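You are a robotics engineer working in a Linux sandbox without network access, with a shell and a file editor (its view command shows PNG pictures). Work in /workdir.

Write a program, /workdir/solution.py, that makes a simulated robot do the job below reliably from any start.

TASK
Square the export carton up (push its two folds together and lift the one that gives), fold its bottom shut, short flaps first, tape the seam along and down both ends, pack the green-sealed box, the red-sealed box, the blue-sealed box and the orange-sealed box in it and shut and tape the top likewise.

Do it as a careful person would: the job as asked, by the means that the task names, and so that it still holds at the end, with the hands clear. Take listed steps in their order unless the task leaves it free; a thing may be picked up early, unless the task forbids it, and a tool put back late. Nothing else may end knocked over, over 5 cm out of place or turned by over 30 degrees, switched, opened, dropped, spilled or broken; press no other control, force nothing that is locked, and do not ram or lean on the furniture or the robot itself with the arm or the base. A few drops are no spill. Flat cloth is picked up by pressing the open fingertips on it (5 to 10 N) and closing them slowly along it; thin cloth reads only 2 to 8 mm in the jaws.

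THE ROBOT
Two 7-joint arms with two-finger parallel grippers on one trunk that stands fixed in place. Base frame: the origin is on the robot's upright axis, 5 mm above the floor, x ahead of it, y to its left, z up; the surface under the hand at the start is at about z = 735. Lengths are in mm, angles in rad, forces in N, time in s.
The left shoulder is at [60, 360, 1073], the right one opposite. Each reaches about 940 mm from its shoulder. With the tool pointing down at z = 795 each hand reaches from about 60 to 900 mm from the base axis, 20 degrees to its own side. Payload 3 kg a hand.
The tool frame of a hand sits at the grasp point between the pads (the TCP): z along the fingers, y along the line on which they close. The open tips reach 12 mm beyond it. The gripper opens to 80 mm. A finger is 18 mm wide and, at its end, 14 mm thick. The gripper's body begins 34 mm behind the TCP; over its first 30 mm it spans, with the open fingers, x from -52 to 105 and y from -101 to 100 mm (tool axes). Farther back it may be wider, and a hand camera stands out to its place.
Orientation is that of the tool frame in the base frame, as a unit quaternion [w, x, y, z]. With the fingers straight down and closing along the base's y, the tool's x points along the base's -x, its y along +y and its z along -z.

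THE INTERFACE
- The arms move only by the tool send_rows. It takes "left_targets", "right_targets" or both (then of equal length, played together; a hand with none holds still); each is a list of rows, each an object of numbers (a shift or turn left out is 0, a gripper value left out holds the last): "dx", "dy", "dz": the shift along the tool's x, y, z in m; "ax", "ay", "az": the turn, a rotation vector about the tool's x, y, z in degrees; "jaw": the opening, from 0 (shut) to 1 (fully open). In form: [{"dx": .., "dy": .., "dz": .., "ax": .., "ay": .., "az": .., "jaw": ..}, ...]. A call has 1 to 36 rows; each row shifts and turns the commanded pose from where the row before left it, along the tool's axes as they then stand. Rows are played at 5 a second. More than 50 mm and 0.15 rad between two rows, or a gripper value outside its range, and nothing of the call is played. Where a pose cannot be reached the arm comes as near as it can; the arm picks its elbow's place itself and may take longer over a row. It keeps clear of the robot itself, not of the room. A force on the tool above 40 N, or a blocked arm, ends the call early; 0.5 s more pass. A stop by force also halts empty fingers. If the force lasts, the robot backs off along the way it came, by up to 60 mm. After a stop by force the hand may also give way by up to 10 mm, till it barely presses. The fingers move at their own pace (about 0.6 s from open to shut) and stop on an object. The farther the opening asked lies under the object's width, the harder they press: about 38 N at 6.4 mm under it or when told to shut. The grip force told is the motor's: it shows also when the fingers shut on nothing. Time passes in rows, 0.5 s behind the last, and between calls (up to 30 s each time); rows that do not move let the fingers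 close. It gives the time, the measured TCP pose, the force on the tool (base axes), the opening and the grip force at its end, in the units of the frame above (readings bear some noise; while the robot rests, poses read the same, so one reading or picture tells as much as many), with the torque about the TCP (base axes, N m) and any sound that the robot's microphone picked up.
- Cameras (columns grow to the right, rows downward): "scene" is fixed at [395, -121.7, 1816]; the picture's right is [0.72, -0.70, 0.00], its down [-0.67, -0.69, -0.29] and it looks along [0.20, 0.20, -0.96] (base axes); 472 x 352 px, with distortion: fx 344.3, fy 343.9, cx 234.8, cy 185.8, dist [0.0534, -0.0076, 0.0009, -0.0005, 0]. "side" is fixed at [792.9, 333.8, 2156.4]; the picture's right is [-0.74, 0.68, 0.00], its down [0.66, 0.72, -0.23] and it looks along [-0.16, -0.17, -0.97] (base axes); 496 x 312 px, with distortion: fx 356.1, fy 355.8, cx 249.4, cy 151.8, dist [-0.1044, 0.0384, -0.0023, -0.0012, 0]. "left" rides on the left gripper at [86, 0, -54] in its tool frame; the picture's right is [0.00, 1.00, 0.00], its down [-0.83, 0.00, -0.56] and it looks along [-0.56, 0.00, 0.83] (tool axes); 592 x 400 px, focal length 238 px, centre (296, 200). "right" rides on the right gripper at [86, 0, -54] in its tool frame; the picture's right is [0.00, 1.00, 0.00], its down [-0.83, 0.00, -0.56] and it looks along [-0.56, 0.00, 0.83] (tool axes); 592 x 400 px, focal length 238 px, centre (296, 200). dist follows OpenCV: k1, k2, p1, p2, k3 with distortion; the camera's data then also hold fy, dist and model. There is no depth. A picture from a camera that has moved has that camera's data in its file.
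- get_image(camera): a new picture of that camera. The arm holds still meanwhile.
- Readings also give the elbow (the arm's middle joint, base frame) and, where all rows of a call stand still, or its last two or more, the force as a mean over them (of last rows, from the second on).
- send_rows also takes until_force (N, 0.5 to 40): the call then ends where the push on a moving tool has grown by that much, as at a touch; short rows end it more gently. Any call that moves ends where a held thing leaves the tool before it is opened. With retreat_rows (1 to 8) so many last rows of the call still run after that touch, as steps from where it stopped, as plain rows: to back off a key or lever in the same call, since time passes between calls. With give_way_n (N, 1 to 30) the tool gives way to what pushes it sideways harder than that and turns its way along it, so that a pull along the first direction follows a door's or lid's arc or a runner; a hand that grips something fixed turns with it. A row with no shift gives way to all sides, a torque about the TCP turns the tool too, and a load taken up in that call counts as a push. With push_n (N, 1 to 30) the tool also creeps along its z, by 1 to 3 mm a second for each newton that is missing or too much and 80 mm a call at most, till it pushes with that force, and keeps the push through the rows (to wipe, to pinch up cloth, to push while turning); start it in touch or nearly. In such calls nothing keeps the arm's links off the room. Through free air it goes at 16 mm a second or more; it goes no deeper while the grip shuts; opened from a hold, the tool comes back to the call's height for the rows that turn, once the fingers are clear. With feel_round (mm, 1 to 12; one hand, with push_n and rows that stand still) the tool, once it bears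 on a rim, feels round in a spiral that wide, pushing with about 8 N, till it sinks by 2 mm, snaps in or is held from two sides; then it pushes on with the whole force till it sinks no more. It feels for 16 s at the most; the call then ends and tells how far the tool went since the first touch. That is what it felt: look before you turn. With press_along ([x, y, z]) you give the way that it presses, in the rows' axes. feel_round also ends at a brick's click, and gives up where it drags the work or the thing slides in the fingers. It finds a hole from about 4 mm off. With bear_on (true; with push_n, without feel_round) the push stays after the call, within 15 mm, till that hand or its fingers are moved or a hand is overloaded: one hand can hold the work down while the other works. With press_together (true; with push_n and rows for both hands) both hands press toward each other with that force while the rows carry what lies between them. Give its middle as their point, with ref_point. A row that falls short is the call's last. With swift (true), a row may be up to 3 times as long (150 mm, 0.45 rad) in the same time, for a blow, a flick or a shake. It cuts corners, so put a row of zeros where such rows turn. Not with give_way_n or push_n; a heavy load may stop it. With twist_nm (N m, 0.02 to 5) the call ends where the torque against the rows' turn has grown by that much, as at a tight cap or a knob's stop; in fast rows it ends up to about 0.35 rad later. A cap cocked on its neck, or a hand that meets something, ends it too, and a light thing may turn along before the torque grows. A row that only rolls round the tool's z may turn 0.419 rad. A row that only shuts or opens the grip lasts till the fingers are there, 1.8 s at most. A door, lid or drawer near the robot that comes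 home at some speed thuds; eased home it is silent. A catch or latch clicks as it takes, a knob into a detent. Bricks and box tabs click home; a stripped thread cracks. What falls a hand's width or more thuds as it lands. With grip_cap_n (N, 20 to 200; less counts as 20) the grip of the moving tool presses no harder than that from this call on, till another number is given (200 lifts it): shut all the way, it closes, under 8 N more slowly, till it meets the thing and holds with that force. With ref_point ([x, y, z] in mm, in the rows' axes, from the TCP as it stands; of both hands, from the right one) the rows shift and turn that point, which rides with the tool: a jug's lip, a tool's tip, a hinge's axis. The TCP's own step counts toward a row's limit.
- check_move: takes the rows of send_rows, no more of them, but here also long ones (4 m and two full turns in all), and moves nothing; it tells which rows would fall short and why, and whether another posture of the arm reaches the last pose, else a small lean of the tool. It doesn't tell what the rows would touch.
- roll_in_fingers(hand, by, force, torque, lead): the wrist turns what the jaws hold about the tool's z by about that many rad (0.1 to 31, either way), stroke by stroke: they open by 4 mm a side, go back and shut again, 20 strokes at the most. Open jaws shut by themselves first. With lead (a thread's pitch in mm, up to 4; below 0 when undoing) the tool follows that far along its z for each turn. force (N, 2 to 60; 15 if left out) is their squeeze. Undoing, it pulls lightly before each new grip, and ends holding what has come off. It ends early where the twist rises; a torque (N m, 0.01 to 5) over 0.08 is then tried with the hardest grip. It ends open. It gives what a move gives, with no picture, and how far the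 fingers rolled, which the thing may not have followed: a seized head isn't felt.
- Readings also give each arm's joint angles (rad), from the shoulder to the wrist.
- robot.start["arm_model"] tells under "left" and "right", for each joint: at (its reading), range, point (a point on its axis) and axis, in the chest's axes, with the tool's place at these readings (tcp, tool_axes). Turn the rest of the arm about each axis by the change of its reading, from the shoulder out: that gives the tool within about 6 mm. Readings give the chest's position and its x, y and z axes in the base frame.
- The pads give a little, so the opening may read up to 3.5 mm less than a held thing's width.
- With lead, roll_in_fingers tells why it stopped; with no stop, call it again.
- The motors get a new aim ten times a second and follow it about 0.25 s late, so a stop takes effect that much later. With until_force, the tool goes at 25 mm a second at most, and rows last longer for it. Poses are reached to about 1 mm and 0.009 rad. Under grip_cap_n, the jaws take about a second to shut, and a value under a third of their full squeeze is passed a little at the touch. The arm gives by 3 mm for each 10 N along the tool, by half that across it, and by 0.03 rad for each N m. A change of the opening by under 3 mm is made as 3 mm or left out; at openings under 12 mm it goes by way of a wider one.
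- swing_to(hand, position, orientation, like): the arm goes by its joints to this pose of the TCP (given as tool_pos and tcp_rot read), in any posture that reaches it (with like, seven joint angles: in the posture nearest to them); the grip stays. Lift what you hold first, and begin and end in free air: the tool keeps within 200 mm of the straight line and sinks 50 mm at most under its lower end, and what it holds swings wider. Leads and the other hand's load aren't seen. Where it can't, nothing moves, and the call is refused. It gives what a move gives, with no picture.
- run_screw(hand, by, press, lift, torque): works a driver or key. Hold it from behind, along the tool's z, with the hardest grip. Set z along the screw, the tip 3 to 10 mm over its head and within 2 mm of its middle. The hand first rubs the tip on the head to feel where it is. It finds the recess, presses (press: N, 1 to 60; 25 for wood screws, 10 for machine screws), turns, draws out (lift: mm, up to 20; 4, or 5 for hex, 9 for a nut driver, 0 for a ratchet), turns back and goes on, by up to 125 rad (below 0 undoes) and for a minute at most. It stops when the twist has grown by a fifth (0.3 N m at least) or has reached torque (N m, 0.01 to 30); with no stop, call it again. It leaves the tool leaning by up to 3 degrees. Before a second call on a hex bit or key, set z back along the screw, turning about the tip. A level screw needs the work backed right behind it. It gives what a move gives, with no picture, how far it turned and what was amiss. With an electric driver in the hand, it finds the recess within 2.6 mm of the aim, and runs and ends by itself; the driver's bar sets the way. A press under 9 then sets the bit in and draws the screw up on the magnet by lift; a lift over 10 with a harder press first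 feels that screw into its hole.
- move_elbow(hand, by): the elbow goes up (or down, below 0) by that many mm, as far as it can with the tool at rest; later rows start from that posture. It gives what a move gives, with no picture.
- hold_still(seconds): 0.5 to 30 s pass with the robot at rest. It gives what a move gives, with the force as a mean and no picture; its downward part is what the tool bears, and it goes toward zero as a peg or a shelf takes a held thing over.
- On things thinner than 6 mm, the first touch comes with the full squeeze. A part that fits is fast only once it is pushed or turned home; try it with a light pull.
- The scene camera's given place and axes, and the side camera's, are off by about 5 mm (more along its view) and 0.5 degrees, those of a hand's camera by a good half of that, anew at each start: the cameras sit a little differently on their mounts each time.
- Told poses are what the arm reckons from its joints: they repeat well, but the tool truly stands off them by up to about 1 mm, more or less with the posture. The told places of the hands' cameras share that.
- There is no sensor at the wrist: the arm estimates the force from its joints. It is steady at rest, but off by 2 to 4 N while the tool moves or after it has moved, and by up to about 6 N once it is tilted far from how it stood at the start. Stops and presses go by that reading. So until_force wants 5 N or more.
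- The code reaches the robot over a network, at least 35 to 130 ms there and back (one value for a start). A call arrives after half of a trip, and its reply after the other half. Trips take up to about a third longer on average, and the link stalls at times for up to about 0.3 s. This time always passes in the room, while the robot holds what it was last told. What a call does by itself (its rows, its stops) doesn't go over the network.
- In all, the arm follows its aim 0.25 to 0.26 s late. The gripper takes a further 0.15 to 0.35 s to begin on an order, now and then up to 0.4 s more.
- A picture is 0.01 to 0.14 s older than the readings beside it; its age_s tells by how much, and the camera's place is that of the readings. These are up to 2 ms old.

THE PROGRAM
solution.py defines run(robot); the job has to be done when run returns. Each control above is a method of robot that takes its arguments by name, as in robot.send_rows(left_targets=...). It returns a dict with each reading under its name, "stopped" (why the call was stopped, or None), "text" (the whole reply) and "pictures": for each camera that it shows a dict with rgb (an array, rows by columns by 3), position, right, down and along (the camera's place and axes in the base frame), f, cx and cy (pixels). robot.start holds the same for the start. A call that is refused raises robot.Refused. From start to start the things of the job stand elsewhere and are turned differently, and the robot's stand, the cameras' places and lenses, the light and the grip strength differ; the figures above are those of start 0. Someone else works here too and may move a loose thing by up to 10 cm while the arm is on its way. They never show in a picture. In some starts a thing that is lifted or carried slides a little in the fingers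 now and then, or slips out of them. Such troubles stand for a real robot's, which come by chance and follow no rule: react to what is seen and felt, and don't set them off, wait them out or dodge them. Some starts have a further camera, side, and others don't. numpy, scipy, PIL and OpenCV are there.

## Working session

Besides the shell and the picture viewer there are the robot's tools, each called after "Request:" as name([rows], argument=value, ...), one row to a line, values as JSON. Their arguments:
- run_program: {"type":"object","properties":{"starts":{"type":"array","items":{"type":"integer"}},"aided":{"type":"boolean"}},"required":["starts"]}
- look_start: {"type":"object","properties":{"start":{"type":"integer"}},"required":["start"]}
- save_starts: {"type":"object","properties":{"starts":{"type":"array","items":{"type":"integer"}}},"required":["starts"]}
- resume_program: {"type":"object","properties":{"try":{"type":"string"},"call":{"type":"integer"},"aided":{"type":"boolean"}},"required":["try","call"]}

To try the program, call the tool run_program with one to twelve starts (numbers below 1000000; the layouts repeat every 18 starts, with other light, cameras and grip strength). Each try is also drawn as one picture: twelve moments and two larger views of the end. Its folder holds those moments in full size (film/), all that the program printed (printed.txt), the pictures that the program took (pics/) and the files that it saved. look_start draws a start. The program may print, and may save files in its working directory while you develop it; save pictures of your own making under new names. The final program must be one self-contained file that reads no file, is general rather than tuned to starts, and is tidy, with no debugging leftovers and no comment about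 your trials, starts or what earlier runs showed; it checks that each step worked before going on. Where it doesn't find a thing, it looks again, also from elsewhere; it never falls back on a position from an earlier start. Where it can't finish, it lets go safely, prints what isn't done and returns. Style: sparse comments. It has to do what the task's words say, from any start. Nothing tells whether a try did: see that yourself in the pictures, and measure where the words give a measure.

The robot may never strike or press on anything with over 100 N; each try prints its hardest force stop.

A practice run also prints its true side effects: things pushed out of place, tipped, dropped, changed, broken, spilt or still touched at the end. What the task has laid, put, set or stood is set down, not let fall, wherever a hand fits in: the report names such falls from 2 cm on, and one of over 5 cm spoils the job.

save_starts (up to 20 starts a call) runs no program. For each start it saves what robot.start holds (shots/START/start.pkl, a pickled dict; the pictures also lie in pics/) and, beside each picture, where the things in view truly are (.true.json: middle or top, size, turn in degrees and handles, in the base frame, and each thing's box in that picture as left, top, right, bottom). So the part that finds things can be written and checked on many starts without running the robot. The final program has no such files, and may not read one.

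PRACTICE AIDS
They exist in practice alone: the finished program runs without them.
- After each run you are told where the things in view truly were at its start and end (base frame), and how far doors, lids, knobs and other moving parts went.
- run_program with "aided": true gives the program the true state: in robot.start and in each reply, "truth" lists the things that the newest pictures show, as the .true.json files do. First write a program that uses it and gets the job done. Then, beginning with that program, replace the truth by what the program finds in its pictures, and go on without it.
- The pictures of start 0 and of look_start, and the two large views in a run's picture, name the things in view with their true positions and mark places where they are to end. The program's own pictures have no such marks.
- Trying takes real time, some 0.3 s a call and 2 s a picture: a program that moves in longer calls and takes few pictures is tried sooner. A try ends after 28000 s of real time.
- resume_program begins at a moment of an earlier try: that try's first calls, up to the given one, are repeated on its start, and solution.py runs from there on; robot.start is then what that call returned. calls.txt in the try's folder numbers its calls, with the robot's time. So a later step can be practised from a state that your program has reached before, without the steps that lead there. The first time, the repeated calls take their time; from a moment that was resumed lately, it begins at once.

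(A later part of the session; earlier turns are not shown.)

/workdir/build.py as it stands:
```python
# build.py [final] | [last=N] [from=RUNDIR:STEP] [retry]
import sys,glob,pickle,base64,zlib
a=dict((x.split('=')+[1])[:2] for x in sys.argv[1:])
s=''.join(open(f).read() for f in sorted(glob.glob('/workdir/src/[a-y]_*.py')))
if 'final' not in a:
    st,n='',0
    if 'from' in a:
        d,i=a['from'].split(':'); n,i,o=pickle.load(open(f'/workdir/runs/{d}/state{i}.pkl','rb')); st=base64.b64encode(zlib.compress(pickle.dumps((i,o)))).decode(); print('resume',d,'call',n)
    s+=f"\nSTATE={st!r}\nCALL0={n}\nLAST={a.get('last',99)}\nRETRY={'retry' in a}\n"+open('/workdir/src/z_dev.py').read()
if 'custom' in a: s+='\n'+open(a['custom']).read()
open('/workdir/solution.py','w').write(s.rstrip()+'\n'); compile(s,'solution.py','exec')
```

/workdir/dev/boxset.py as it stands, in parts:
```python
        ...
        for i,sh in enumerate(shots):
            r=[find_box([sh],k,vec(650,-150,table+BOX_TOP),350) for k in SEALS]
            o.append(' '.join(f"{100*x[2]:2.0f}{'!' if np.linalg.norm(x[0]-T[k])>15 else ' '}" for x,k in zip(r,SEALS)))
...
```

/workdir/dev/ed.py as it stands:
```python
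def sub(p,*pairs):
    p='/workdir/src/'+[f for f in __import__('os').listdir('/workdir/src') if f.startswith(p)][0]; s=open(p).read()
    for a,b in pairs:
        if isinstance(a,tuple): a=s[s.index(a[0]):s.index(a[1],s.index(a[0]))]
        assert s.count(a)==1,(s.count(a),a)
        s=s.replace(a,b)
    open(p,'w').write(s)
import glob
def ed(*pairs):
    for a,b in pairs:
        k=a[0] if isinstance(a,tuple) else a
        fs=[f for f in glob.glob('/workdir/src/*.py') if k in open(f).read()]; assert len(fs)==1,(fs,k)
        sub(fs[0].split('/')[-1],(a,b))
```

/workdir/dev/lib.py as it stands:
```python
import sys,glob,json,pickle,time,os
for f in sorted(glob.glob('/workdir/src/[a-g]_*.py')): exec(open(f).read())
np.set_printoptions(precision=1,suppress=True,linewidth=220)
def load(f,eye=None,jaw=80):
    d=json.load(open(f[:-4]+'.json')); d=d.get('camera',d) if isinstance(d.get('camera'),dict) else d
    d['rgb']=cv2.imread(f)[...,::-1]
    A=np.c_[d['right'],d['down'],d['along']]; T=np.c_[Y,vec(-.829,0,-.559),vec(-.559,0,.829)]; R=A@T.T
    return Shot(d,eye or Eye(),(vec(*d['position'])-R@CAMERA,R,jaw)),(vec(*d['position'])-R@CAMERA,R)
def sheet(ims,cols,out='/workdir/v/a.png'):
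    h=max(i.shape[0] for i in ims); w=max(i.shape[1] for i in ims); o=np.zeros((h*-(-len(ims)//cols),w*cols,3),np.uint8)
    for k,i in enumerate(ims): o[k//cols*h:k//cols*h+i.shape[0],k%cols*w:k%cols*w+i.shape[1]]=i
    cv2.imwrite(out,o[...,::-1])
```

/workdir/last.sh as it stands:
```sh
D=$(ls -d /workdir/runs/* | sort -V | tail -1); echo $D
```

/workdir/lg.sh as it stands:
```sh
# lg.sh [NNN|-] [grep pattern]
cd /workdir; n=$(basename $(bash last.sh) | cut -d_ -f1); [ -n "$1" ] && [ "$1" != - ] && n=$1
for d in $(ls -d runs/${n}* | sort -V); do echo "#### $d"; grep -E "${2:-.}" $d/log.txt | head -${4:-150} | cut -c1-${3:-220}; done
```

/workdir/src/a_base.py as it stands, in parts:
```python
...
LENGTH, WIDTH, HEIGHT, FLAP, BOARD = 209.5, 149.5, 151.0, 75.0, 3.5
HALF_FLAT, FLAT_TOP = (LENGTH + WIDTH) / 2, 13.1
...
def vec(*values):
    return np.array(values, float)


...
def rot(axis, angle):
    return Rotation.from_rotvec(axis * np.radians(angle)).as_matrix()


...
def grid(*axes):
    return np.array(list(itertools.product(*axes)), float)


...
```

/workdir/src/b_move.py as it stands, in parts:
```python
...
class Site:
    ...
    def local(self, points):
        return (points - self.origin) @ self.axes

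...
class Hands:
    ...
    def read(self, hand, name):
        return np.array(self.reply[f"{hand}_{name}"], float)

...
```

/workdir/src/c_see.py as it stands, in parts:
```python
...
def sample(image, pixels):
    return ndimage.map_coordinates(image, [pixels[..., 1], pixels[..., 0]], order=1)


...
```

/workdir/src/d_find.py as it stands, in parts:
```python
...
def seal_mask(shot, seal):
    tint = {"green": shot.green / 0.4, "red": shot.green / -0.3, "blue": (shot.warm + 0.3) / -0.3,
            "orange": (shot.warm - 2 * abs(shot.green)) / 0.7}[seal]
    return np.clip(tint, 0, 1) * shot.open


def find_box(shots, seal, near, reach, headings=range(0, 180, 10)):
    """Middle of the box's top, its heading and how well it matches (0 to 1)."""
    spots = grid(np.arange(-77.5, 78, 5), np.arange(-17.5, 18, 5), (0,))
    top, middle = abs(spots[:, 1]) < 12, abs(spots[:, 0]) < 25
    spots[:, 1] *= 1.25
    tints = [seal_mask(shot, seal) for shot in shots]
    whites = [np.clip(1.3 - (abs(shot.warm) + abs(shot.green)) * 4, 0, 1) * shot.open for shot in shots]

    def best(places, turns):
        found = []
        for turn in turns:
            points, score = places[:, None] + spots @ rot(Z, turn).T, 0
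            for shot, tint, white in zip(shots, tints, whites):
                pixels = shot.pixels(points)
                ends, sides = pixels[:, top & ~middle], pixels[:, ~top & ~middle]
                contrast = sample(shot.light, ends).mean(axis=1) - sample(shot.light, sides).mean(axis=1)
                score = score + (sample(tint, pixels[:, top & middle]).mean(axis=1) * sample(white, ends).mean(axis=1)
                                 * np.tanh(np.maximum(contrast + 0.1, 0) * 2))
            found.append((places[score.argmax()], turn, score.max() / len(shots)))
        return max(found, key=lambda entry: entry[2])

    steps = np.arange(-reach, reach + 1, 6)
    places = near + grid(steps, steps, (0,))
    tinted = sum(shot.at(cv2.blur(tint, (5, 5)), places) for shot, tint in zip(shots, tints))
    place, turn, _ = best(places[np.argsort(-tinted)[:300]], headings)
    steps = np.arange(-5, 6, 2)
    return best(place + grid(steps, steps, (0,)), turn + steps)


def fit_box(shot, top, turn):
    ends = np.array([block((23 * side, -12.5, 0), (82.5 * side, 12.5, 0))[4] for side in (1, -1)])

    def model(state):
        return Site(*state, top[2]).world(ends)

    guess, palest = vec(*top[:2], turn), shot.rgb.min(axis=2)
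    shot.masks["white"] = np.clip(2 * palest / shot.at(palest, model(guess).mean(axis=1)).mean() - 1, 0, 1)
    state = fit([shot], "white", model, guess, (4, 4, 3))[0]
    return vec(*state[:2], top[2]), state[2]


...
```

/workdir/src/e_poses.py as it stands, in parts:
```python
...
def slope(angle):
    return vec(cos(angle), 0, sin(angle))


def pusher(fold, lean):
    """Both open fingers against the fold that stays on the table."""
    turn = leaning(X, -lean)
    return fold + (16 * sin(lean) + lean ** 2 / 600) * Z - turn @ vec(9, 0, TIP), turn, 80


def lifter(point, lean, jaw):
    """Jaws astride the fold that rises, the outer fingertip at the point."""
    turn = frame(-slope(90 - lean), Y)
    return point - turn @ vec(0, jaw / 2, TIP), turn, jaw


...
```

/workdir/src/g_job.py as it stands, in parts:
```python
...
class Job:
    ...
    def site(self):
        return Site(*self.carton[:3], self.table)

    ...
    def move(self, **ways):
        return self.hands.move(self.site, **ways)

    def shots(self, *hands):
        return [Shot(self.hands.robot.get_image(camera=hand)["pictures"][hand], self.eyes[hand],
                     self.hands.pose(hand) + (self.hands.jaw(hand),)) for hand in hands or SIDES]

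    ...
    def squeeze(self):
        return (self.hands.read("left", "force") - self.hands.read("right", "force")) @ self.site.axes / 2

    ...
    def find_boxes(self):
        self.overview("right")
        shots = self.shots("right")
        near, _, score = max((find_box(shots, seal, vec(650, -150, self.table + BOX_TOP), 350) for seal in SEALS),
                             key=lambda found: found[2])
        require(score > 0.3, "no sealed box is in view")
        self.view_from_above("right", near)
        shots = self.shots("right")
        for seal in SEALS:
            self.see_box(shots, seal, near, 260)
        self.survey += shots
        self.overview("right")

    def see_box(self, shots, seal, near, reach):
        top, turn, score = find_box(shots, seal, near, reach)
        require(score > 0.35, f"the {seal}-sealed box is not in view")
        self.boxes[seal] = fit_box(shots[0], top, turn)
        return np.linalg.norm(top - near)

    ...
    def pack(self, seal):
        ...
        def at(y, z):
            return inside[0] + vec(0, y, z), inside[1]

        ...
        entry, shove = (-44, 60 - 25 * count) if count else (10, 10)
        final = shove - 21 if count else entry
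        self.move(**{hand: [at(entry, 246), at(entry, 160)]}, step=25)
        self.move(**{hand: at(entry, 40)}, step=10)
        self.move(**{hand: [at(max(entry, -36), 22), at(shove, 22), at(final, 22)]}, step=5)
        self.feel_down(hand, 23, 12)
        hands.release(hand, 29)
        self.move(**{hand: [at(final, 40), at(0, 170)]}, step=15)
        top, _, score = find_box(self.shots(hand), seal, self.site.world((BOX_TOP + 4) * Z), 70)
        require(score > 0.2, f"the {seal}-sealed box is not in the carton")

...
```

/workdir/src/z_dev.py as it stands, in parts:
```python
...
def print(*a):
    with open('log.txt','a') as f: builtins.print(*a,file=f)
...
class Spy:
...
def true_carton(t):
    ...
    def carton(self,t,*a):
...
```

View /workdir/v/a.png

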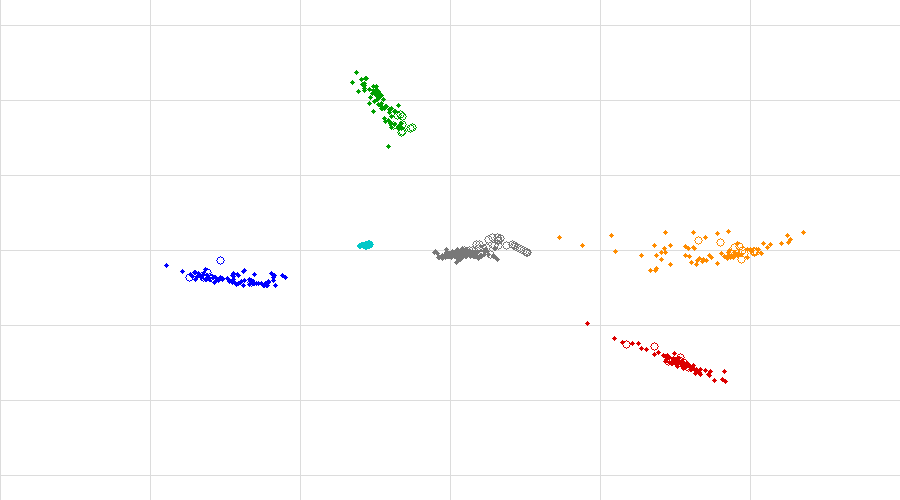

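```bash
cd /workdir && cat > /tmp/e.py <<'EOF'
exec(open('/workdir/dev/ed.py').read())
ed(('''def find_box(shots, seal, near, reach, headings=range(0, 180, 10)):''','''def white_mask(shot):
    """Channels are cut off at one level, or an over-exposed white would take on a tint."""
    chroma = np.ptp(np.log(np.minimum(shot.rgb, 255 * shot.eye.gain.min())), axis=2)
    return np.clip(1.5 - 5 * chroma, 0, 1) * shot.open


def find_box(shot, seal, near, reach):'''),
(("    tints = [seal_mask(shot, seal) for shot in shots]","def fit_box("),
'''    tint, white = seal_mask(shot, seal), white_mask(shot)

    def best(places, turn):
        end = rot(Z, turn) @ X * 55
        promise = shot.at(tint, places) * shot.at(white, places + end) * shot.at(white, places - end)
        places = places[np.argsort(-promise)[:150]]
        pixels = shot.pixels(places[:, None] + spots @ rot(Z, turn).T)
        ends, sides = pixels[:, top & ~middle], pixels[:, ~top & ~middle]
        contrast = sample(shot.light, ends).mean(axis=1) - sample(shot.light, sides).mean(axis=1)
        score = (sample(tint, pixels[:, top & middle]).mean(axis=1) * sample(white, ends).mean(axis=1)
                 * np.tanh(np.maximum(contrast + 0.1, 0) * 2))
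        return score.max(), tuple(places[score.argmax()]), turn

    coarse, fine = np.arange(-reach, reach + 1, 6), np.arange(-5, 6, 2)
    around = near + grid(coarse, coarse, (0,))
    _, place, turn = max(best(around, turn) for turn in range(0, 180, 10))
    score, place, turn = max(best(place + grid(fine, fine, (0,)), turn + step) for step in fine)
    return vec(*place), turn, score


'''),
('''        shots = self.shots("right")
        near, _, score = max((find_box(shots, seal,''','''        shot = self.shots("right")[0]
        near, _, score = max((find_box(shot, seal,'''),
("        top, turn, score = find_box(shots, seal, near, reach)","        top, turn, score = find_box(shots[0], seal, near, reach)"),
("find_box(self.shots(hand), seal,","find_box(self.shots(hand)[0], seal,"))
EOF
python3 /tmp/e.py; sed -i 's/find_box(\[sh\]/find_box(sh/' dev/boxset.py; time python3 dev/boxset.py | awk '{printf "%s%s", $0, (NR%2? "   ||  ":"\n")}'
```

```text
  3 49  83  72  74  | 75  80  70  82    ||    4  3! 51  72  80  | 53  84  67  76 
  6 59  82  69  80  | 77  79  69  77    ||    7 39  78  64  73  | 80  84  67  44 
 10 84  83  67  69  | 87  87  71  69    ||   11 86  86  75  85  | 84  85  73  86 
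 12  5! 51  70  77  | 80  81  67  76    ||    5 80  88  69  76  | 80  85  70  70 
  8 72  82  64  27! | 74  81  67  63    ||    9 82  86  76  48  | 77  88  73  81 
 13 81  87  78  86  | 79  85  74  83    ||   14  9! 44  77  88  | 81  83  73  80 
 15 86  86  75  83  | 82  89  74  81    ||   16 74  76  58  50  | 76  80  76  78 
 17 82  81  67  66  | 86  89  73  84    ||   36 71  80  72  70  | 73  79  68  58 
 37  3! 85  72  79  | 78  83  71  77    ||   38 73  80  62  73  | 78  63  64  72 
 40  4! 34  68  80  | 39  85  68  79    ||   43 20  78  57  78  | 75  83  60  33 
 49 83  87  81  86  | 80  88  74  81    ||   56 80  85  71  79  | 85  81  69  80 
 61 56  83  72  80  | 76  79  67  62    ||   65 84  84  74  75  | 83  85  75  81 
 67 75  82  74  83  | 66  76  70  80    ||   70 76  84  71  77  | 74  81  70  79 
113 74  33  48  56  | 74  85  63  66    ||  117 85  87  35  25! | 87  92  82  87 
 21 80  84  72  75  | 78  84  74  82    ||   28 82  82  65  38  | 82  83  76  71 
 30 80  85  76  83  | 77  84  71  78    ||    1  7! 86  78  80  | 78  83  72  75 
103 79  85  75  83  | 75  84  69  77    ||  108 62  78  73  70  | 73  78  65  63 
111 77  74  63  78  | 77  80  70  81  | 53  10! 39  81  | 74  79  65  74  | 77  81  69  83  | 78  84  68  80  | 80  77  70  81  | 77  81  56  72  | 50  10! 36  76  | 78  82  73  84  | 76  83  69  81    ||  114 46  82  70  82  | 62  86  72  78 
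115 22  81  68  78  | 74  77  64  59    ||  
real	0m51.164s
user	0m50.993s
sys	0m0.226s
```

```bash
cd /workdir && sed -n '/== 4/,/== 5/p' runs/114_start103/log.txt | grep -E "slide_flat|see_carton|open_carton|follow|Trying|feel_down" | cut -c1-175 | head -64
```

```text
* see_carton p14 m0.98 [ 664.3  149.  -181.7    2.     0. ] [0 0 0 0 0 0 0 0] err [-0.4  0.6  0.1] th2 z8.4 
* see_carton p16 m0.96 [ 664.4  149.3 -181.6    2.     0. ] [0 0 0 0 0 0 0 0] err [-0.1  0.5  0.1] th2 z7.9 
  53 feel_down l F[-2 2 0] w0.0  stopped in row 15 (left hand): touch
  54 feel_down r F[-1 1 2] w0.0  stopped in row 15 (right hand): touch
  55 slide_flat l F[3 -1 11] w0.0 r F[5 -3 11] w0.0 
  56 slide_flat l F[-3 2 12] w0.0 r F[-8 0 13] w0.0 
* see_carton p18 m0.97 [ 503.3  200.2 -137.6    2.4    0. ] [0 0 0 0 0 0 0 0] err [0.8 0.9 0.2] th2 z8.0 
  63 open_carton swing l F[0 2 0] w79.6 near[-180 0 5] far[179 -1 11] L[-102 234] R[201 400] th2
  64 open_carton swing r F[1 0 1] w79.9 near[-180 0 5] far[179 -1 11] L[-102 234] R[153 238] th2
  65 open_carton l F[0 2 0] w79.6 r F[1 0 1] w59.8 near[-180 0 5] far[179 -1 11] L[-102 234] R[153 238] th2
* see_carton p20 m0.99 [ 503.2  200.8 -137.4    2.3    0. ] [0 0 0 0 0 0 0 0] err [0.5 0.4 0.3] th2 z8.0 
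  68 open_carton l F[-2 1 -1] w79.6 r F[0 0 1] w59.8 near[-180 0 5] far[179 -1 11] L[-195 37] R[163 73] th2
  69 open_carton l F[-1 2 -1] w79.6 near[-180 0 5] far[179 -1 11] L[-194 14] R[163 73] th2
  70 open_carton r F[0 0 3] w59.8 near[-180 0 5] far[179 -1 11] L[-194 14] R[157 26] th2
  71 open_carton l F[20 17 0] w79.9 r F[-21 -18 -1] w65.9 near[-178 -2 10] far[181 -2 8] L[-188 15] R[151 23] th2
  72 open_carton l F[22 22 0] w79.9 r F[-23 -21 1] w66.6 near[-178 -3 10] far[181 -2 8] L[-188 16] R[150 22] th2
  73 open_carton l F[-1 2 0] w79.6 r F[-1 0 1] w60.1 near[-161 -5 5] far[198 -3 11] L[-173 17] R[157 97] th2 stopped in row 17 (left hand): the force on the tool passed its li
  74 open_carton l F[-1 3 0] w79.9 r F[0 0 -1] w60.1 near[-106 -4 5] far[253 -5 11] L[-115 16] R[150 150] th2
  75 open_carton l F[-3 -1 4] w79.6 r F[0 0 1] w60.1 near[-106 -4 5] far[253 -5 11] L[-193 13] R[162 71] th2
  76 open_carton r F[-2 -2 3] w56.9 near[-108 -4 12] far[250 -6 5] L[-194 13] R[153 40] th2
  77 open_carton l F[2 4 4] w79.6 near[-108 -4 12] far[250 -6 5] L[-172 14] R[153 40] th2
  78 open_carton l F[2 4 4] w79.9 r F[-2 0 1] w50.0 near[-109 -4 5] far[250 -5 11] L[-168 14] R[153 63] th2
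Trying to square the carton up: the fold slipped off the finger
* see_carton p22 m0.96 [ 448.   155.2 -137.3    2.2    0. ] [0 0 0 0 0 0 0 0] err [0.9 1.  0.2] th2 z8.0 
* see_carton p24 m0.88 [ 448.6  156.3 -137.4    2.4    0. ] [0 0 0 0 0 0 0 0] err [-0.3  0.6  0.1] th2 z7.9 
  92 feel_down l F[-2 2 1] w0.0  stopped in row 16 (left hand): touch
  93 feel_down r F[-1 0 2] w0.0  stopped in row 12 (right hand): touch
  94 slide_flat l F[-4 7 9] w0.0 r F[-6 2 10] w0.0 
* see_carton p26 m0.99 [ 500.7  199.3 -137.7    2.4    0. ] [0 0 0 0 0 0 0 0] err [0.4 1.1 0. ] th2 z7.8 
  101 open_carton swing l F[-1 1 -1] w79.6 near[-180 -1 5] far[179 -1 11] L[-103 234] R[209 370] th2
  102 open_carton swing r F[1 -1 1] w79.9 near[-180 -1 5] far[179 -1 11] L[-102 234] R[152 238] th2
  103 open_carton l F[-1 1 0] w79.6 r F[-1 0 1] w60.1 near[-180 -1 5] far[179 -1 11] L[-102 234] R[153 238] th2
* see_carton p28 m0.99 [ 500.3  199.9 -137.5    2.2    0. ] [0 0 0 0 0 0 0 0] err [0.4 0.2 0.2] th2 z7.9 
  106 open_carton l F[-2 0 1] w79.6 r F[-1 2 1] w60.1 near[-180 0 5] far[179 -1 11] L[-194 38] R[163 73] th2
  107 open_carton l F[-1 2 0] w79.6 near[-180 0 5] far[179 -1 11] L[-193 14] R[163 73] th2
  108 open_carton r F[-2 1 2] w60.1 near[-180 0 5] far[179 -1 11] L[-193 14] R[157 26] th2
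  109 open_carton l F[18 19 2] w79.6 r F[-20 -20 2] w65.9 near[-178 -2 8] far[181 -1 9] L[-188 16] R[150 24] th2
  110 open_carton l F[21 22 0] w79.6 r F[-23 -20 1] w66.6 near[-178 -2 10] far[181 -1 8] L[-188 17] R[150 23] th2
  111 open_carton l F[-2 2 0] w79.6 r F[-1 0 1] w78.1 near[-160 -4 5] far[199 -1 11] L[-172 17] R[157 102] th2 stopped in row 18 (right hand): the force on the tool passed its
  112 open_carton l F[0 2 2] w79.9 r F[0 0 0] w60.1 near[-107 -3 5] far[252 -3 11] L[-116 17] R[149 150] th2
  113 open_carton l F[-3 -2 3] w79.9 r F[0 0 1] w60.1 near[-107 -3 5] far[252 -3 11] L[-192 13] R[162 70] th2
  114 open_carton r F[-1 -3 7] w57.2 near[-111 -3 12] far[248 -3 5] L[-193 13] R[153 40] th2
  115 open_carton l F[1 5 4] w79.9 near[-111 -3 12] far[248 -3 5] L[-172 13] R[153 40] th2
  116 open_carton l F[2 4 3] w79.9 r F[1 0 0] w50.0 near[-112 -3 5] far[247 -3 11] L[-168 14] R[153 62] th2
Trying to square the carton up: the fold slipped off the finger
* see_carton p30 m1.00 [ 448.6  155.6 -137.5    2.1    0. ] [0 0 0 0 0 0 0 0] err [0.8 0.7 0.1] th2 z8.0 
* see_carton p32 m0.91 [ 449.1  156.5 -137.4    2.3    0. ] [0 0 0 0 0 0 0 0] err [-0.3  0.4  0.2] th2 z7.9 
  130 feel_down l F[-1 1 2] w0.0  stopped in row 14 (left hand): touch
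  131 feel_down r F[0 0 2] w0.0  stopped in row 14 (right hand): touch
  132 slide_flat l F[-4 6 7] w0.0 r F[-5 2 10] w0.0 
* see_carton p34 m1.00 [ 501.4  198.4 -137.5    2.3    0. ] [0 0 0 0 0 0 0 0] err [0.7 0.8 0.2] th2 z8.0 
  139 open_carton swing l F[-2 2 0] w79.6 near[-180 0 5] far[179 -1 11] L[-102 234] R[210 380] th2
  140 open_carton swing r F[0 0 0] w79.9 near[-180 0 5] far[179 -1 11] L[-102 234] R[152 238] th2
  141 open_carton l F[-1 2 0] w79.6 r F[0 0 0] w60.1 near[-180 0 5] far[179 -1 11] L[-102 234] R[152 238] th2
* see_carton p36 m0.99 [ 501.2  198.7 -137.5    2.2    0. ] [0 0 0 0 0 0 0 0] err [0.6 0.4 0.2] th2 z8.0 
  144 open_carton l F[-2 0 2] w79.6 r F[-1 0 2] w60.1 near[-180 0 5] far[179 -1 11] L[-195 38] R[163 73] th2
  145 open_carton l F[-2 2 0] w79.6 near[-180 0 5] far[179 -1 11] L[-193 14] R[163 73] th2
  146 open_carton r F[0 0 1] w60.1 near[-180 0 5] far[179 -1 11] L[-193 14] R[157 26] th2
  147 open_carton l F[18 20 4] w79.6 r F[-21 -19 6] w65.9 near[-179 -1 8] far[180 -1 9] L[-189 16] R[150 24] th2
  148 open_carton l F[22 22 1] w79.6 r F[-22 -22 2] w66.6 near[-178 -1 10] far[181 -1 8] L[-189 17] R[150 23] th2
  149 open_carton l F[7 8 -2] w79.6 r F[-8 -6 9] w61.6 near[-105 -1 16] far[178 -2 136] L[-120 18] R[151 153] th63
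  150 open_carton l F[-2 0 3] w79.6 r F[0 1 1] w60.5 near[-170 -2 6] far[181 -1 54] L[-191 13] R[162 70] th19
  151 open_carton r F[-1 0 2] w57.2 near[-177 -1 12] far[179 -1 34] L[-192 13] R[152 39] th13
  152 open_carton l F[14 17 -2] w79.6 near[-169 -3 12] far[187 -2 33] L[-179 14] R[159 38] th13
```

View /workdir/runs/114_start103/film.png

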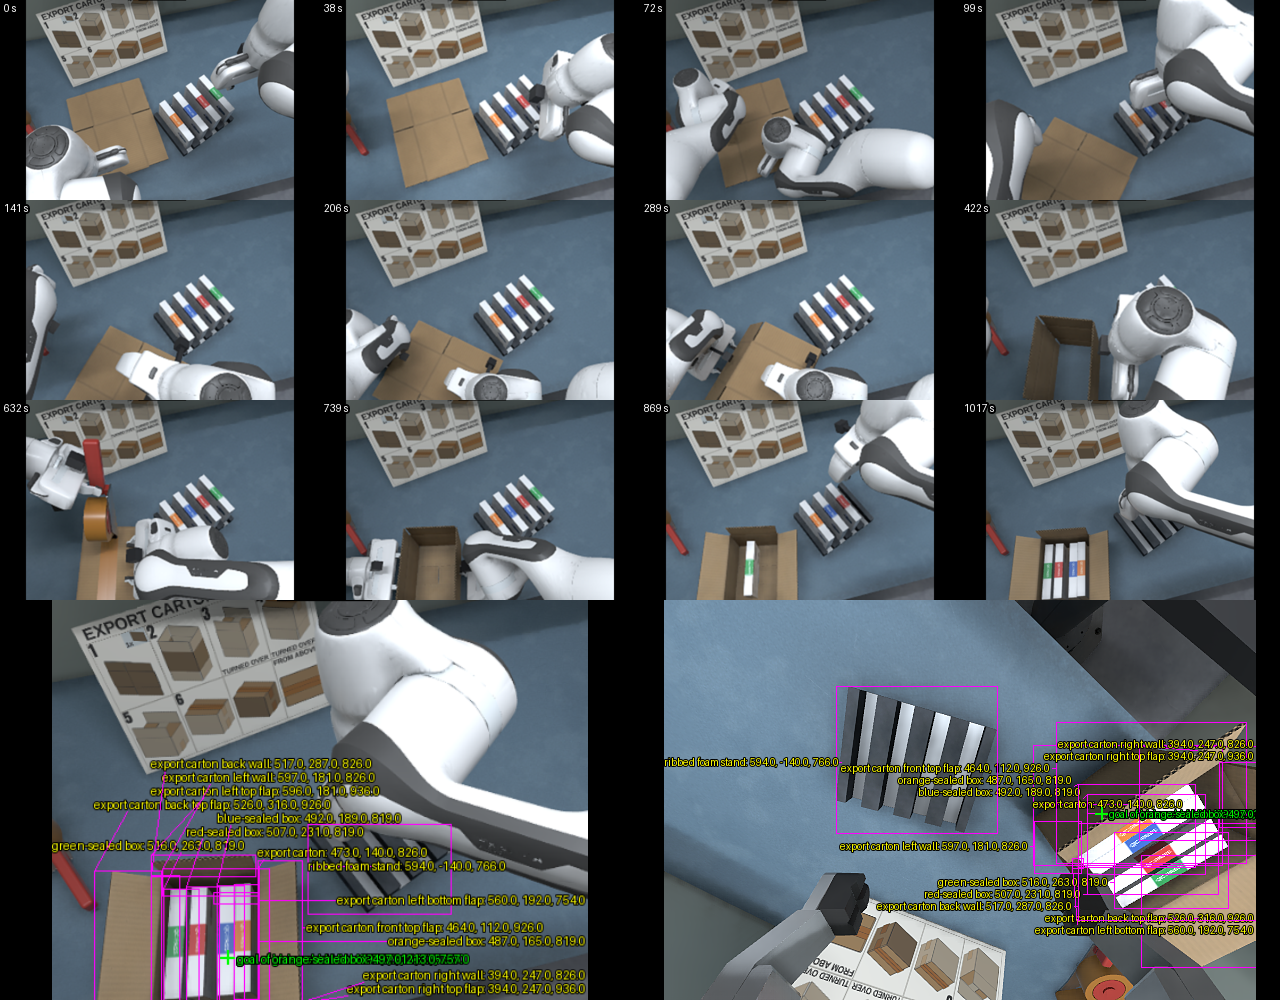

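```bash
cd /workdir && cat > dev/c3.py <<'EOF'
def custom(job):
    h=job.hands; near,far=-HALF_FLAT*X,HALF_FLAT*X
    job.carton[:3]=503.2,200.8,-137.4
    def state():
        t={t['name'].replace('export carton ',''):t for t in h.reply['truth']}; c,R,a=true_carton(t); d=R@(LENGTH*X+WIDTH*slope(a))/2
        return a,job.site.local(c-d),job.site.local(c+d),c,R
    for lp,zp,lr,zr in VARIANTS:
        job.move(left=pusher(near+vec(-8,0,25),lp),right=lifter(far+vec(10,0,40),lr,60),step=15)
        a,n,f,c,R=state(); job.carton[:2]=c[:2]
        job.move(left=pusher(near+vec(-4,0,zp+1),lp),right=lifter(far+vec(4,0,zr-1),lr,60),step=6)
        def go(p,lift): job.move(left=pusher(near+vec(p,0,zp),lp),right=lifter(far+vec(-p,0,zr+lift),lr,60),step=2); return state()
        a,n,f,*_=go(7,0); o=f'th{a:.1f} n{n[2]:.1f} f{f[2]:.1f} F{-job.squeeze()@X:.0f} |'
        for p in np.arange(7,18,1.5):
            a,n,f,*_=go(p,14); F=-job.squeeze()@X; o+=f' {F:.0f}:{a:.1f}'
            if a>3.5 or F>34: break
        print('VAR',lp,zp,lr,zr,o,f'n{n[2]:.1f} f{f[2]-14:.1f}')
        go(5,14); go(5,0); go(-4,0)
VARIANTS=[(5,-1,12,10),(5,-1,12,8),(5,-1,12,6),(5,-1,12,12),(5,-1,25,10),(0,1,12,10),(5,2,12,10),(15,-1,12,10),(15,1,12,10),(5,-1,12,10)]
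EOF
python3 build.py from=114_start103:4 custom=dev/c3.py
```

```text
resume 114_start103 call 41
```

Request:
resume_program(try="114_start103", call=68, aided=true)

```text
start 103: the program ran to its end; ended at 282 s after 123 calls; force stops 0; side effects: none; picture: runs/115_start103/film.png
truly, at the start (base frame, mm): green-sealed box middle [616.0, -224.0, 816.0], turned 15.0 degrees; export carton inside top [741.0, 217.0, 827.0], turned 178.0 degrees; red-sealed box middle [603.0, -168.0, 816.0], turned 15.0 degrees; blue-sealed box middle [586.0, -112.0, 816.0], turned 15.0 degrees; orange-sealed box middle [573.0, -56.0, 816.0], turned 15.0 degrees; export carton right bottom flap middle [563.0, 263.0, 753.0], turned to -0.0 degrees (shut 90.0, open 0.0); export carton back bottom flap middle [593.0, 266.0, 760.0], turned to 0.0 degrees (shut 90.0, open 0.0); export carton right wall middle [559.0, 153.0, 753.0], turned to 2.0 degrees (shut 90.0, open 0.0); export carton back wall middle [589.0, 152.0, 760.0], turned to 178.0 degrees (shut 90.0, open 0.0); export carton right top flap middle [556.0, 43.0, 753.0], turned to -0.0 degrees (shut 90.0, open 0.0); export carton back top flap middle [586.0, 38.0, 760.0], turned to 0.0 degrees (shut 90.0, open 0.0); ribbed foam stand middle [594.0, -140.0, 766.0], turned 15.0 degrees; export carton front bottom flap middle [743.0, 261.0, 751.0], turned to 0.0 degrees (shut 90.0, open 0.0); export carton left bottom flap middle [773.0, 256.0, 757.0], turned to 0.0 degrees (shut 90.0, open 0.0); export carton left wall middle [769.0, 146.0, 757.0], turned to 2.0 degrees (shut 90.0, open 0.0)
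truly, at the end (base frame, mm): green-sealed box middle [616.0, -224.0, 816.0], turned 15.0 degrees; export carton inside top [551.0, 341.0, 827.0], turned -137.0 degrees; red-sealed box middle [603.0, -168.0, 816.0], turned 15.0 degrees; blue-sealed box middle [586.0, -112.0, 816.0], turned 15.0 degrees; orange-sealed box middle [573.0, -56.0, 816.0], turned 15.0 degrees; export carton right wall middle [466.0, 167.0, 753.0], turned to 2.0 degrees (shut 90.0, open 0.0); export carton back wall middle [488.0, 188.0, 760.0], turned to 178.0 degrees (shut 90.0, open 0.0); export carton left wall middle [620.0, 310.0, 757.0], turned to 2.0 degrees (shut 90.0, open 0.0); export carton right bottom flap middle [391.0, 248.0, 753.0], turned to 0.0 degrees (shut 90.0, open 0.0); export carton right top flap middle [540.0, 87.0, 753.0], turned to -0.0 degrees (shut 90.0, open 0.0); export carton back bottom flap middle [411.0, 272.0, 760.0], turned to 0.2 degrees (shut 90.0, open 0.0); export carton left top flap middle [695.0, 229.0, 757.0], turned to 0.0 degrees (shut 90.0, open 0.0); export carton left bottom flap middle [546.0, 391.0, 757.0], turned to 0.1 degrees (shut 90.0, open 0.0); export carton back top flap middle [565.0, 104.0, 760.0], turned to 0.2 degrees (shut 90.0, open 0.0); export carton front top flap middle [675.0, 206.0, 751.0], turned to 0.1 degrees (shut 90.0, open 0.0); export carton front bottom flap middle [521.0, 373.0, 751.0], turned to 0.1 degrees (shut 90.0, open 0.0)
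truly, parts that move: export carton right bottom flap turns from 90 (shut) to 0 (open) degrees: -0 at the start, -0 to 0.1 on the way, 0 at the end; export carton back bottom flap turns from 90 (shut) to 0 (open) degrees: 0 at the start, 0 to 0.2 on the way, 0.2 at the end; export carton right wall turns from 90 (shut) to 0 (open) degrees: 2 at the start, 2 to 7.3 on the way, 2 at the end; export carton back wall turns from 90 (shut) to 0 (open) degrees: 178 at the start, 172.7 to 178 on the way, 178 at the end; export carton right top flap turns from 90 (shut) to 0 (open) degrees: -0 at the start, -0.1 to -0 on the way, -0 at the end; export carton back top flap turns from 90 (shut) to 0 (open) degrees: 0 at the start, 0 to 0.2 on the way, 0.2 at the end; export carton front bottom flap turns from 90 (shut) to 0 (open) degrees: 0 at the start, -0.1 to 0.2 on the way, 0.1 at the end; export carton left bottom flap turns from 90 (shut) to 0 (open) degrees: 0 at the start, 0 to 0.5 on the way, 0.1 at the end
```

```bash
cd /workdir && bash lg.sh - 'VAR|Error|Trouble|limit'
```

```text
#### runs/115_start103
VAR 5 -1 12 10 th2.0 n6.2 f9.7 F14 | 15:2.0 18:2.0 20:2.0 22:2.0 25:2.0 30:7.0 n7.8 f7.8
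VAR 5 -1 12 8 th2.0 n6.0 f10.1 F13 | 12:2.0 16:2.0 19:2.0 23:2.0 26:2.0 29:2.0 31:2.0 34:2.0 n8.3 f6.7
VAR 5 -1 12 6 th2.0 n6.2 f9.7 F11 | 11:2.0 14:2.0 18:2.0 22:2.0 25:2.0 28:2.0 31:2.0 33:2.0 n8.6 f6.8
VAR 5 -1 12 12 th2.0 n6.2 f9.7 F11 | 10:2.0 13:2.0 16:2.0 21:7.0 n5.9 f9.2
VAR 5 -1 25 10 th2.0 n6.0 f10.1 F12 | 13:2.0 14:2.0 16:6.8 n6.1 f8.5
VAR 0 1 12 10 th2.0 n6.2 f9.7 F11 | 10:2.0 13:2.0 17:2.0 20:6.7 n6.2 f8.3
VAR 5 2 12 10 th2.0 n5.2 f10.9 F4 | 3:2.0 4:2.0 4:2.0 5:2.1 5:2.1 6:2.1 6:2.1 6:2.0 n5.3 f10.9
VAR 15 -1 12 10 th2.0 n5.3 f10.3 F4 | 3:2.0 5:2.0 6:2.0 8:2.0 9:2.0 9:2.1 11:2.1 10:2.1 n5.3 f9.2
VAR 15 1 12 10 th2.0 n5.3 f10.3 F1 | 1:2.0 0:2.0 1:2.0 1:2.0 2:2.0 2:2.0 -1:2.0 0:2.0 n5.3 f-3.7
VAR 5 -1 12 10 th2.0 n7.0 f9.7 F10 | 10:2.0 12:2.0 16:2.0 19:2.0 22:2.0 23:7.3 n9.6 f7.6
```

```bash
cd /workdir && sed -i '$d' dev/c3.py && echo "VARIANTS=[(5,-1,25,z) for z in(4,6,8,12,14)]+[(5,-1,19,z) for z in(7,9,11,13)]+[(0,z,25,9) for z in(0,2,4)]+[(2,z,25,9) for z in(-1,1,3)]+[(5,z,25,9) for z in(-3,1)]+[(5,-1,12,14)]" >> dev/c3.py && python3 build.py from=114_start103:4 custom=dev/c3.py
```

```text
resume 114_start103 call 41
```

Request:
resume_program(try="114_start103", call=68, aided=true)

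```text
start 103: the program ran to its end; ended at 404 s after 206 calls; force stops 2, the hardest at 59 N; side effects: none; picture: runs/116_start103/film.png
truly, at the start (base frame, mm): green-sealed box middle [616.0, -224.0, 816.0], turned 15.0 degrees; export carton inside top [741.0, 217.0, 827.0], turned 178.0 degrees; red-sealed box middle [603.0, -168.0, 816.0], turned 15.0 degrees; blue-sealed box middle [586.0, -112.0, 816.0], turned 15.0 degrees; orange-sealed box middle [573.0, -56.0, 816.0], turned 15.0 degrees; export carton right bottom flap middle [563.0, 263.0, 753.0], turned to -0.0 degrees (shut 90.0, open 0.0); export carton back bottom flap middle [593.0, 266.0, 760.0], turned to 0.0 degrees (shut 90.0, open 0.0); export carton right wall middle [559.0, 153.0, 753.0], turned to 2.0 degrees (shut 90.0, open 0.0); export carton back wall middle [589.0, 152.0, 760.0], turned to 178.0 degrees (shut 90.0, open 0.0); export carton right top flap middle [556.0, 43.0, 753.0], turned to -0.0 degrees (shut 90.0, open 0.0); export carton back top flap middle [586.0, 38.0, 760.0], turned to 0.0 degrees (shut 90.0, open 0.0); ribbed foam stand middle [594.0, -140.0, 766.0], turned 15.0 degrees; export carton front bottom flap middle [743.0, 261.0, 751.0], turned to 0.0 degrees (shut 90.0, open 0.0); export carton left bottom flap middle [773.0, 256.0, 757.0], turned to 0.0 degrees (shut 90.0, open 0.0); export carton left wall middle [769.0, 146.0, 757.0], turned to 2.0 degrees (shut 90.0, open 0.0)
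truly, at the end (base frame, mm): green-sealed box middle [616.0, -224.0, 816.0], turned 15.0 degrees; export carton inside top [480.0, 263.0, 827.0], turned -137.0 degrees; red-sealed box middle [603.0, -168.0, 816.0], turned 15.0 degrees; blue-sealed box middle [586.0, -112.0, 816.0], turned 15.0 degrees; orange-sealed box middle [573.0, -56.0, 816.0], turned 15.0 degrees; export carton back wall middle [416.0, 110.0, 760.0], turned to 178.0 degrees (shut 90.0, open 0.0); export carton left wall middle [549.0, 232.0, 757.0], turned to 2.0 degrees (shut 90.0, open 0.0); export carton back top flap middle [493.0, 26.0, 760.0], turned to 0.1 degrees (shut 90.0, open 0.0); export carton back bottom flap middle [339.0, 194.0, 760.0], turned to 0.1 degrees (shut 90.0, open 0.0); export carton left top flap middle [623.0, 151.0, 757.0], turned to 0.0 degrees (shut 90.0, open 0.0); export carton left bottom flap middle [475.0, 313.0, 757.0], turned to -0.0 degrees (shut 90.0, open 0.0); export carton front top flap middle [604.0, 127.0, 751.0], turned to 0.1 degrees (shut 90.0, open 0.0); export carton front bottom flap middle [450.0, 295.0, 751.0], turned to 0.4 degrees (shut 90.0, open 0.0); red tape gun middle [791.0, 467.0, 778.0], turned 18.0 degrees; ribbed foam stand middle [594.0, -140.0, 766.0], turned 15.0 degrees; carton leaflet middle [998.0, 52.0, 882.0], turned -86.0 degrees
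truly, parts that move: export carton right bottom flap turns from 90 (shut) to 0 (open) degrees: -0 at the start, -0 to -0 on the way, -0 at the end; export carton back bottom flap turns from 90 (shut) to 0 (open) degrees: 0 at the start, 0 to 0.1 on the way, 0.1 at the end; export carton right wall turns from 90 (shut) to 0 (open) degrees: 2 at the start, 2 to 2 on the way, 2 at the end; export carton back wall turns from 90 (shut) to 0 (open) degrees: 178 at the start, 172.5 to 178 on the way, 178 at the end; export carton right top flap turns from 90 (shut) to 0 (open) degrees: -0 at the start, -0 to -0 on the way, -0 at the end; export carton back top flap turns from 90 (shut) to 0 (open) degrees: 0 at the start, 0 to 0.1 on the way, 0.1 at the end; export carton front bottom flap turns from 90 (shut) to 0 (open) degrees: 0 at the start, 0 to 0.7 on the way, 0.4 at the end; export carton left bottom flap turns from 90 (shut) to 0 (open) degrees: 0 at the start, 0 to 0.4 on the way, -0 at the end
```

```bash
cd /workdir && bash lg.sh - 'VAR|Error|Trouble|limit'; sed -n '/== 13/,/Trying to pack the or/p' runs/114_start103/log.txt | grep -vE "view_from|pack l|swing" | cut -c1-150
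```

```text
#### runs/116_start103
  44  l F[1 2 0] w79.6 r F[-1 0 1] w59.8  stopped in row 5 (right hand): the force on the tool passed its limit at 59 N (the readings are from after the stop)
VAR 5 -1 25 4 th2.0 n5.3 f10.8 F18 | 16:2.0 19:2.0 20:2.0 25:2.0 28:2.0 31:2.0 35:2.0 n7.7 f2.8
VAR 5 -1 25 6 th2.0 n5.9 f10.6 F16 | 15:2.0 18:2.0 21:2.0 26:2.0 29:2.0 31:2.0 33:6.1 n8.7 f5.4
VAR 5 -1 25 8 th2.0 n6.4 f10.1 F16 | 15:2.0 17:2.0 21:2.0 25:2.0 28:6.5 n7.1 f7.6
VAR 5 -1 25 12 th2.0 n6.2 f10.0 F15 | 15:2.0 18:2.0 19:4.3 n6.0 f8.8
VAR 5 -1 25 14 th2.0 n9.6 f7.7 F3 | 0:2.0 1:2.0 1:2.0 1:2.0 1:2.0 1:2.0 2:2.0 1:2.0 n5.3 f-3.2
VAR 5 -1 19 7 th2.0 n6.4 f10.1 F14 | 15:2.0 18:2.0 20:2.0 23:4.9 n7.4 f8.1
VAR 5 -1 19 9 th2.0 n7.0 f10.0 F14 | 14:2.0 16:2.0 20:2.0 22:6.9 n7.1 f8.6
VAR 5 -1 19 11 th2.0 n6.7 f10.0 F14 | -0:2.0 1:2.0 1:2.0 -1:2.0 0:2.0 1:2.0 1:2.0 1:2.0 n5.3 f-3.2
VAR 5 -1 19 13 th2.0 n6.2 f10.0 F3 | 0:2.0 -0:2.0 1:2.0 2:2.0 1:2.0 1:2.0 1:2.0 0:2.0 n5.3 f-3.2
  158  l F[0 2 1] w79.6 r F[-1 -1 0] w60.5  stopped in row 1 (left hand): the force on the tool passed its limit at 40 N (the readings are from after the stop)
VAR 0 0 25 9 th2.0 n6.2 f10.0 F15 | 15:2.0 18:2.0 21:2.0 22:2.1 1:2.0 4:2.0 4:2.0 4:2.0 n5.2 f-3.2
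VAR 0 2 25 9 th2.0 n6.2 f10.0 F16 | 14:2.0 18:2.0 20:2.0 23:2.0 27:2.0 31:2.0 33:7.5 n9.4 f8.5
VAR 0 4 25 9 th2.0 n6.2 f10.0 F14 | 14:2.0 19:2.0 22:2.0 25:2.0 27:2.0 30:2.0 34:2.0 34:7.4 n8.1 f8.5
VAR 2 -1 25 9 th2.0 n6.2 f10.0 F15 | 15:2.0 17:6.5 n6.4 f8.6
VAR 2 1 25 9 th2.0 n6.2 f10.0 F15 | 14:2.7 17:7.0 n5.6 f9.6
VAR 2 3 25 9 th2.0 n6.4 f10.0 F14 | 15:2.0 17:2.0 20:6.9 n6.6 f8.6
VAR 5 -3 25 9 th2.0 n6.4 f10.1 F15 | 13:2.0 16:2.0 19:7.0 n7.1 f8.9
VAR 5 1 25 9 th2.0 n6.2 f10.0 F14 | 12:2.0 15:5.4 n5.7 f9.8
VAR 5 -1 12 14 th2.0 n5.3 f10.8 F-0 | -0:2.0 0:2.0 1:2.0 0:2.0 -0:2.0 1:2.0 0:2.0 1:2.0 n5.3 f-3.2
== 13 pack the red-sealed box call 405 t 856.7 
* see_box p78 m0.77 red [605 -168 877 15] err [ 1.6 -0.4 -1.6]
  413 pack r F[0 0 1] w47.5 
  414 pack r F[0 1 2] w47.5 
  415 pack r F[0 1 2] w24.5 
  416 pack r F[0 0 -2] w24.5 
  417 pack r F[0 0 0] w24.5 
* see_carton p79 m0.78 [495.1 182.9 -21.3  85.8   0. ] [90 90 90 90 -12 1 -50 -1] err [ 3.7 -5.3 -1.2] th88 z78.8 bt-52 ft-52
  419 pack r F[-1 2 0] w24.5 
  420 pack r F[0 0 1] w24.5 
  421 pack r F[0 1 1] w24.5 
  422 feel_down r F[0 2 7] w24.5 
  423 pack r F[0 -1 4] w29.5 
  424 pack r F[0 0 1] w29.5 
== 14 pack the blue-sealed box call 425 t 905.5 
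* see_box p81 m0.88 blue [587 -113 877 15] err [ 0.8 -0.9 -1.6]
  433 pack r F[0 0 1] w47.9 
  434 pack r F[-1 -1 0] w47.9 
  435 pack r F[-1 -1 0] w24.5 
  436 pack r F[0 0 -1] w24.5 
  437 pack r F[0 1 0] w24.5 
* see_carton p82 m0.81 [495.4 183.2 -21.   85.6   0. ] [90 90 90 90 -12 1 -50 -1] err [ 4.  -5.2 -1.1] th88 z78.8 bt-52 ft-52
  439 pack r F[0 1 0] w24.5 
  440 pack r F[0 0 2] w24.5 
  441 pack r F[1 1 1] w24.5 
  442 feel_down r F[-1 -2 6] w24.5 
  443 pack r F[1 0 3] w29.5 
  444 pack r F[0 1 0] w29.5 
== 15 pack the orange-sealed box call 445 t 953.5 
* see_box p84 m0.93 orange [574 -56 877 15] err [ 0.7 -0.5 -1.6]
  453 pack r F[0 0 0] w47.5 
  454 pack r F[0 -4 5] w47.5 
  455 pack r F[-2 -1 4] w24.5 
  456 pack r F[-1 0 -1] w24.5 
  457 pack r F[0 0 0] w24.5 
* see_carton p85 m0.81 [496.1 207.6 -19.   86.7   0. ] [90 90 90 90 -7 1 -49 -1] err [ 2.8 -5.1 -0.9] th88 z78.9 bt-51 ft-52
  459 pack r F[0 2 0] w24.5 
  460 pack r F[-1 0 5] w24.1  stopped in row 10 (right hand): the force on the tool passed its limit at 40 N (the readings are from after the stop)
  461 pack r F[-2 0 8] w24.1  stopped in row 5 (right hand): the force on the tool passed its limit at 56 N (the readings are from after the stop)
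Trying to pack the orange-sealed box: stopped in row 5 (right hand): the force on the tool passed its limit at 56 N (the readings are from after the s
```

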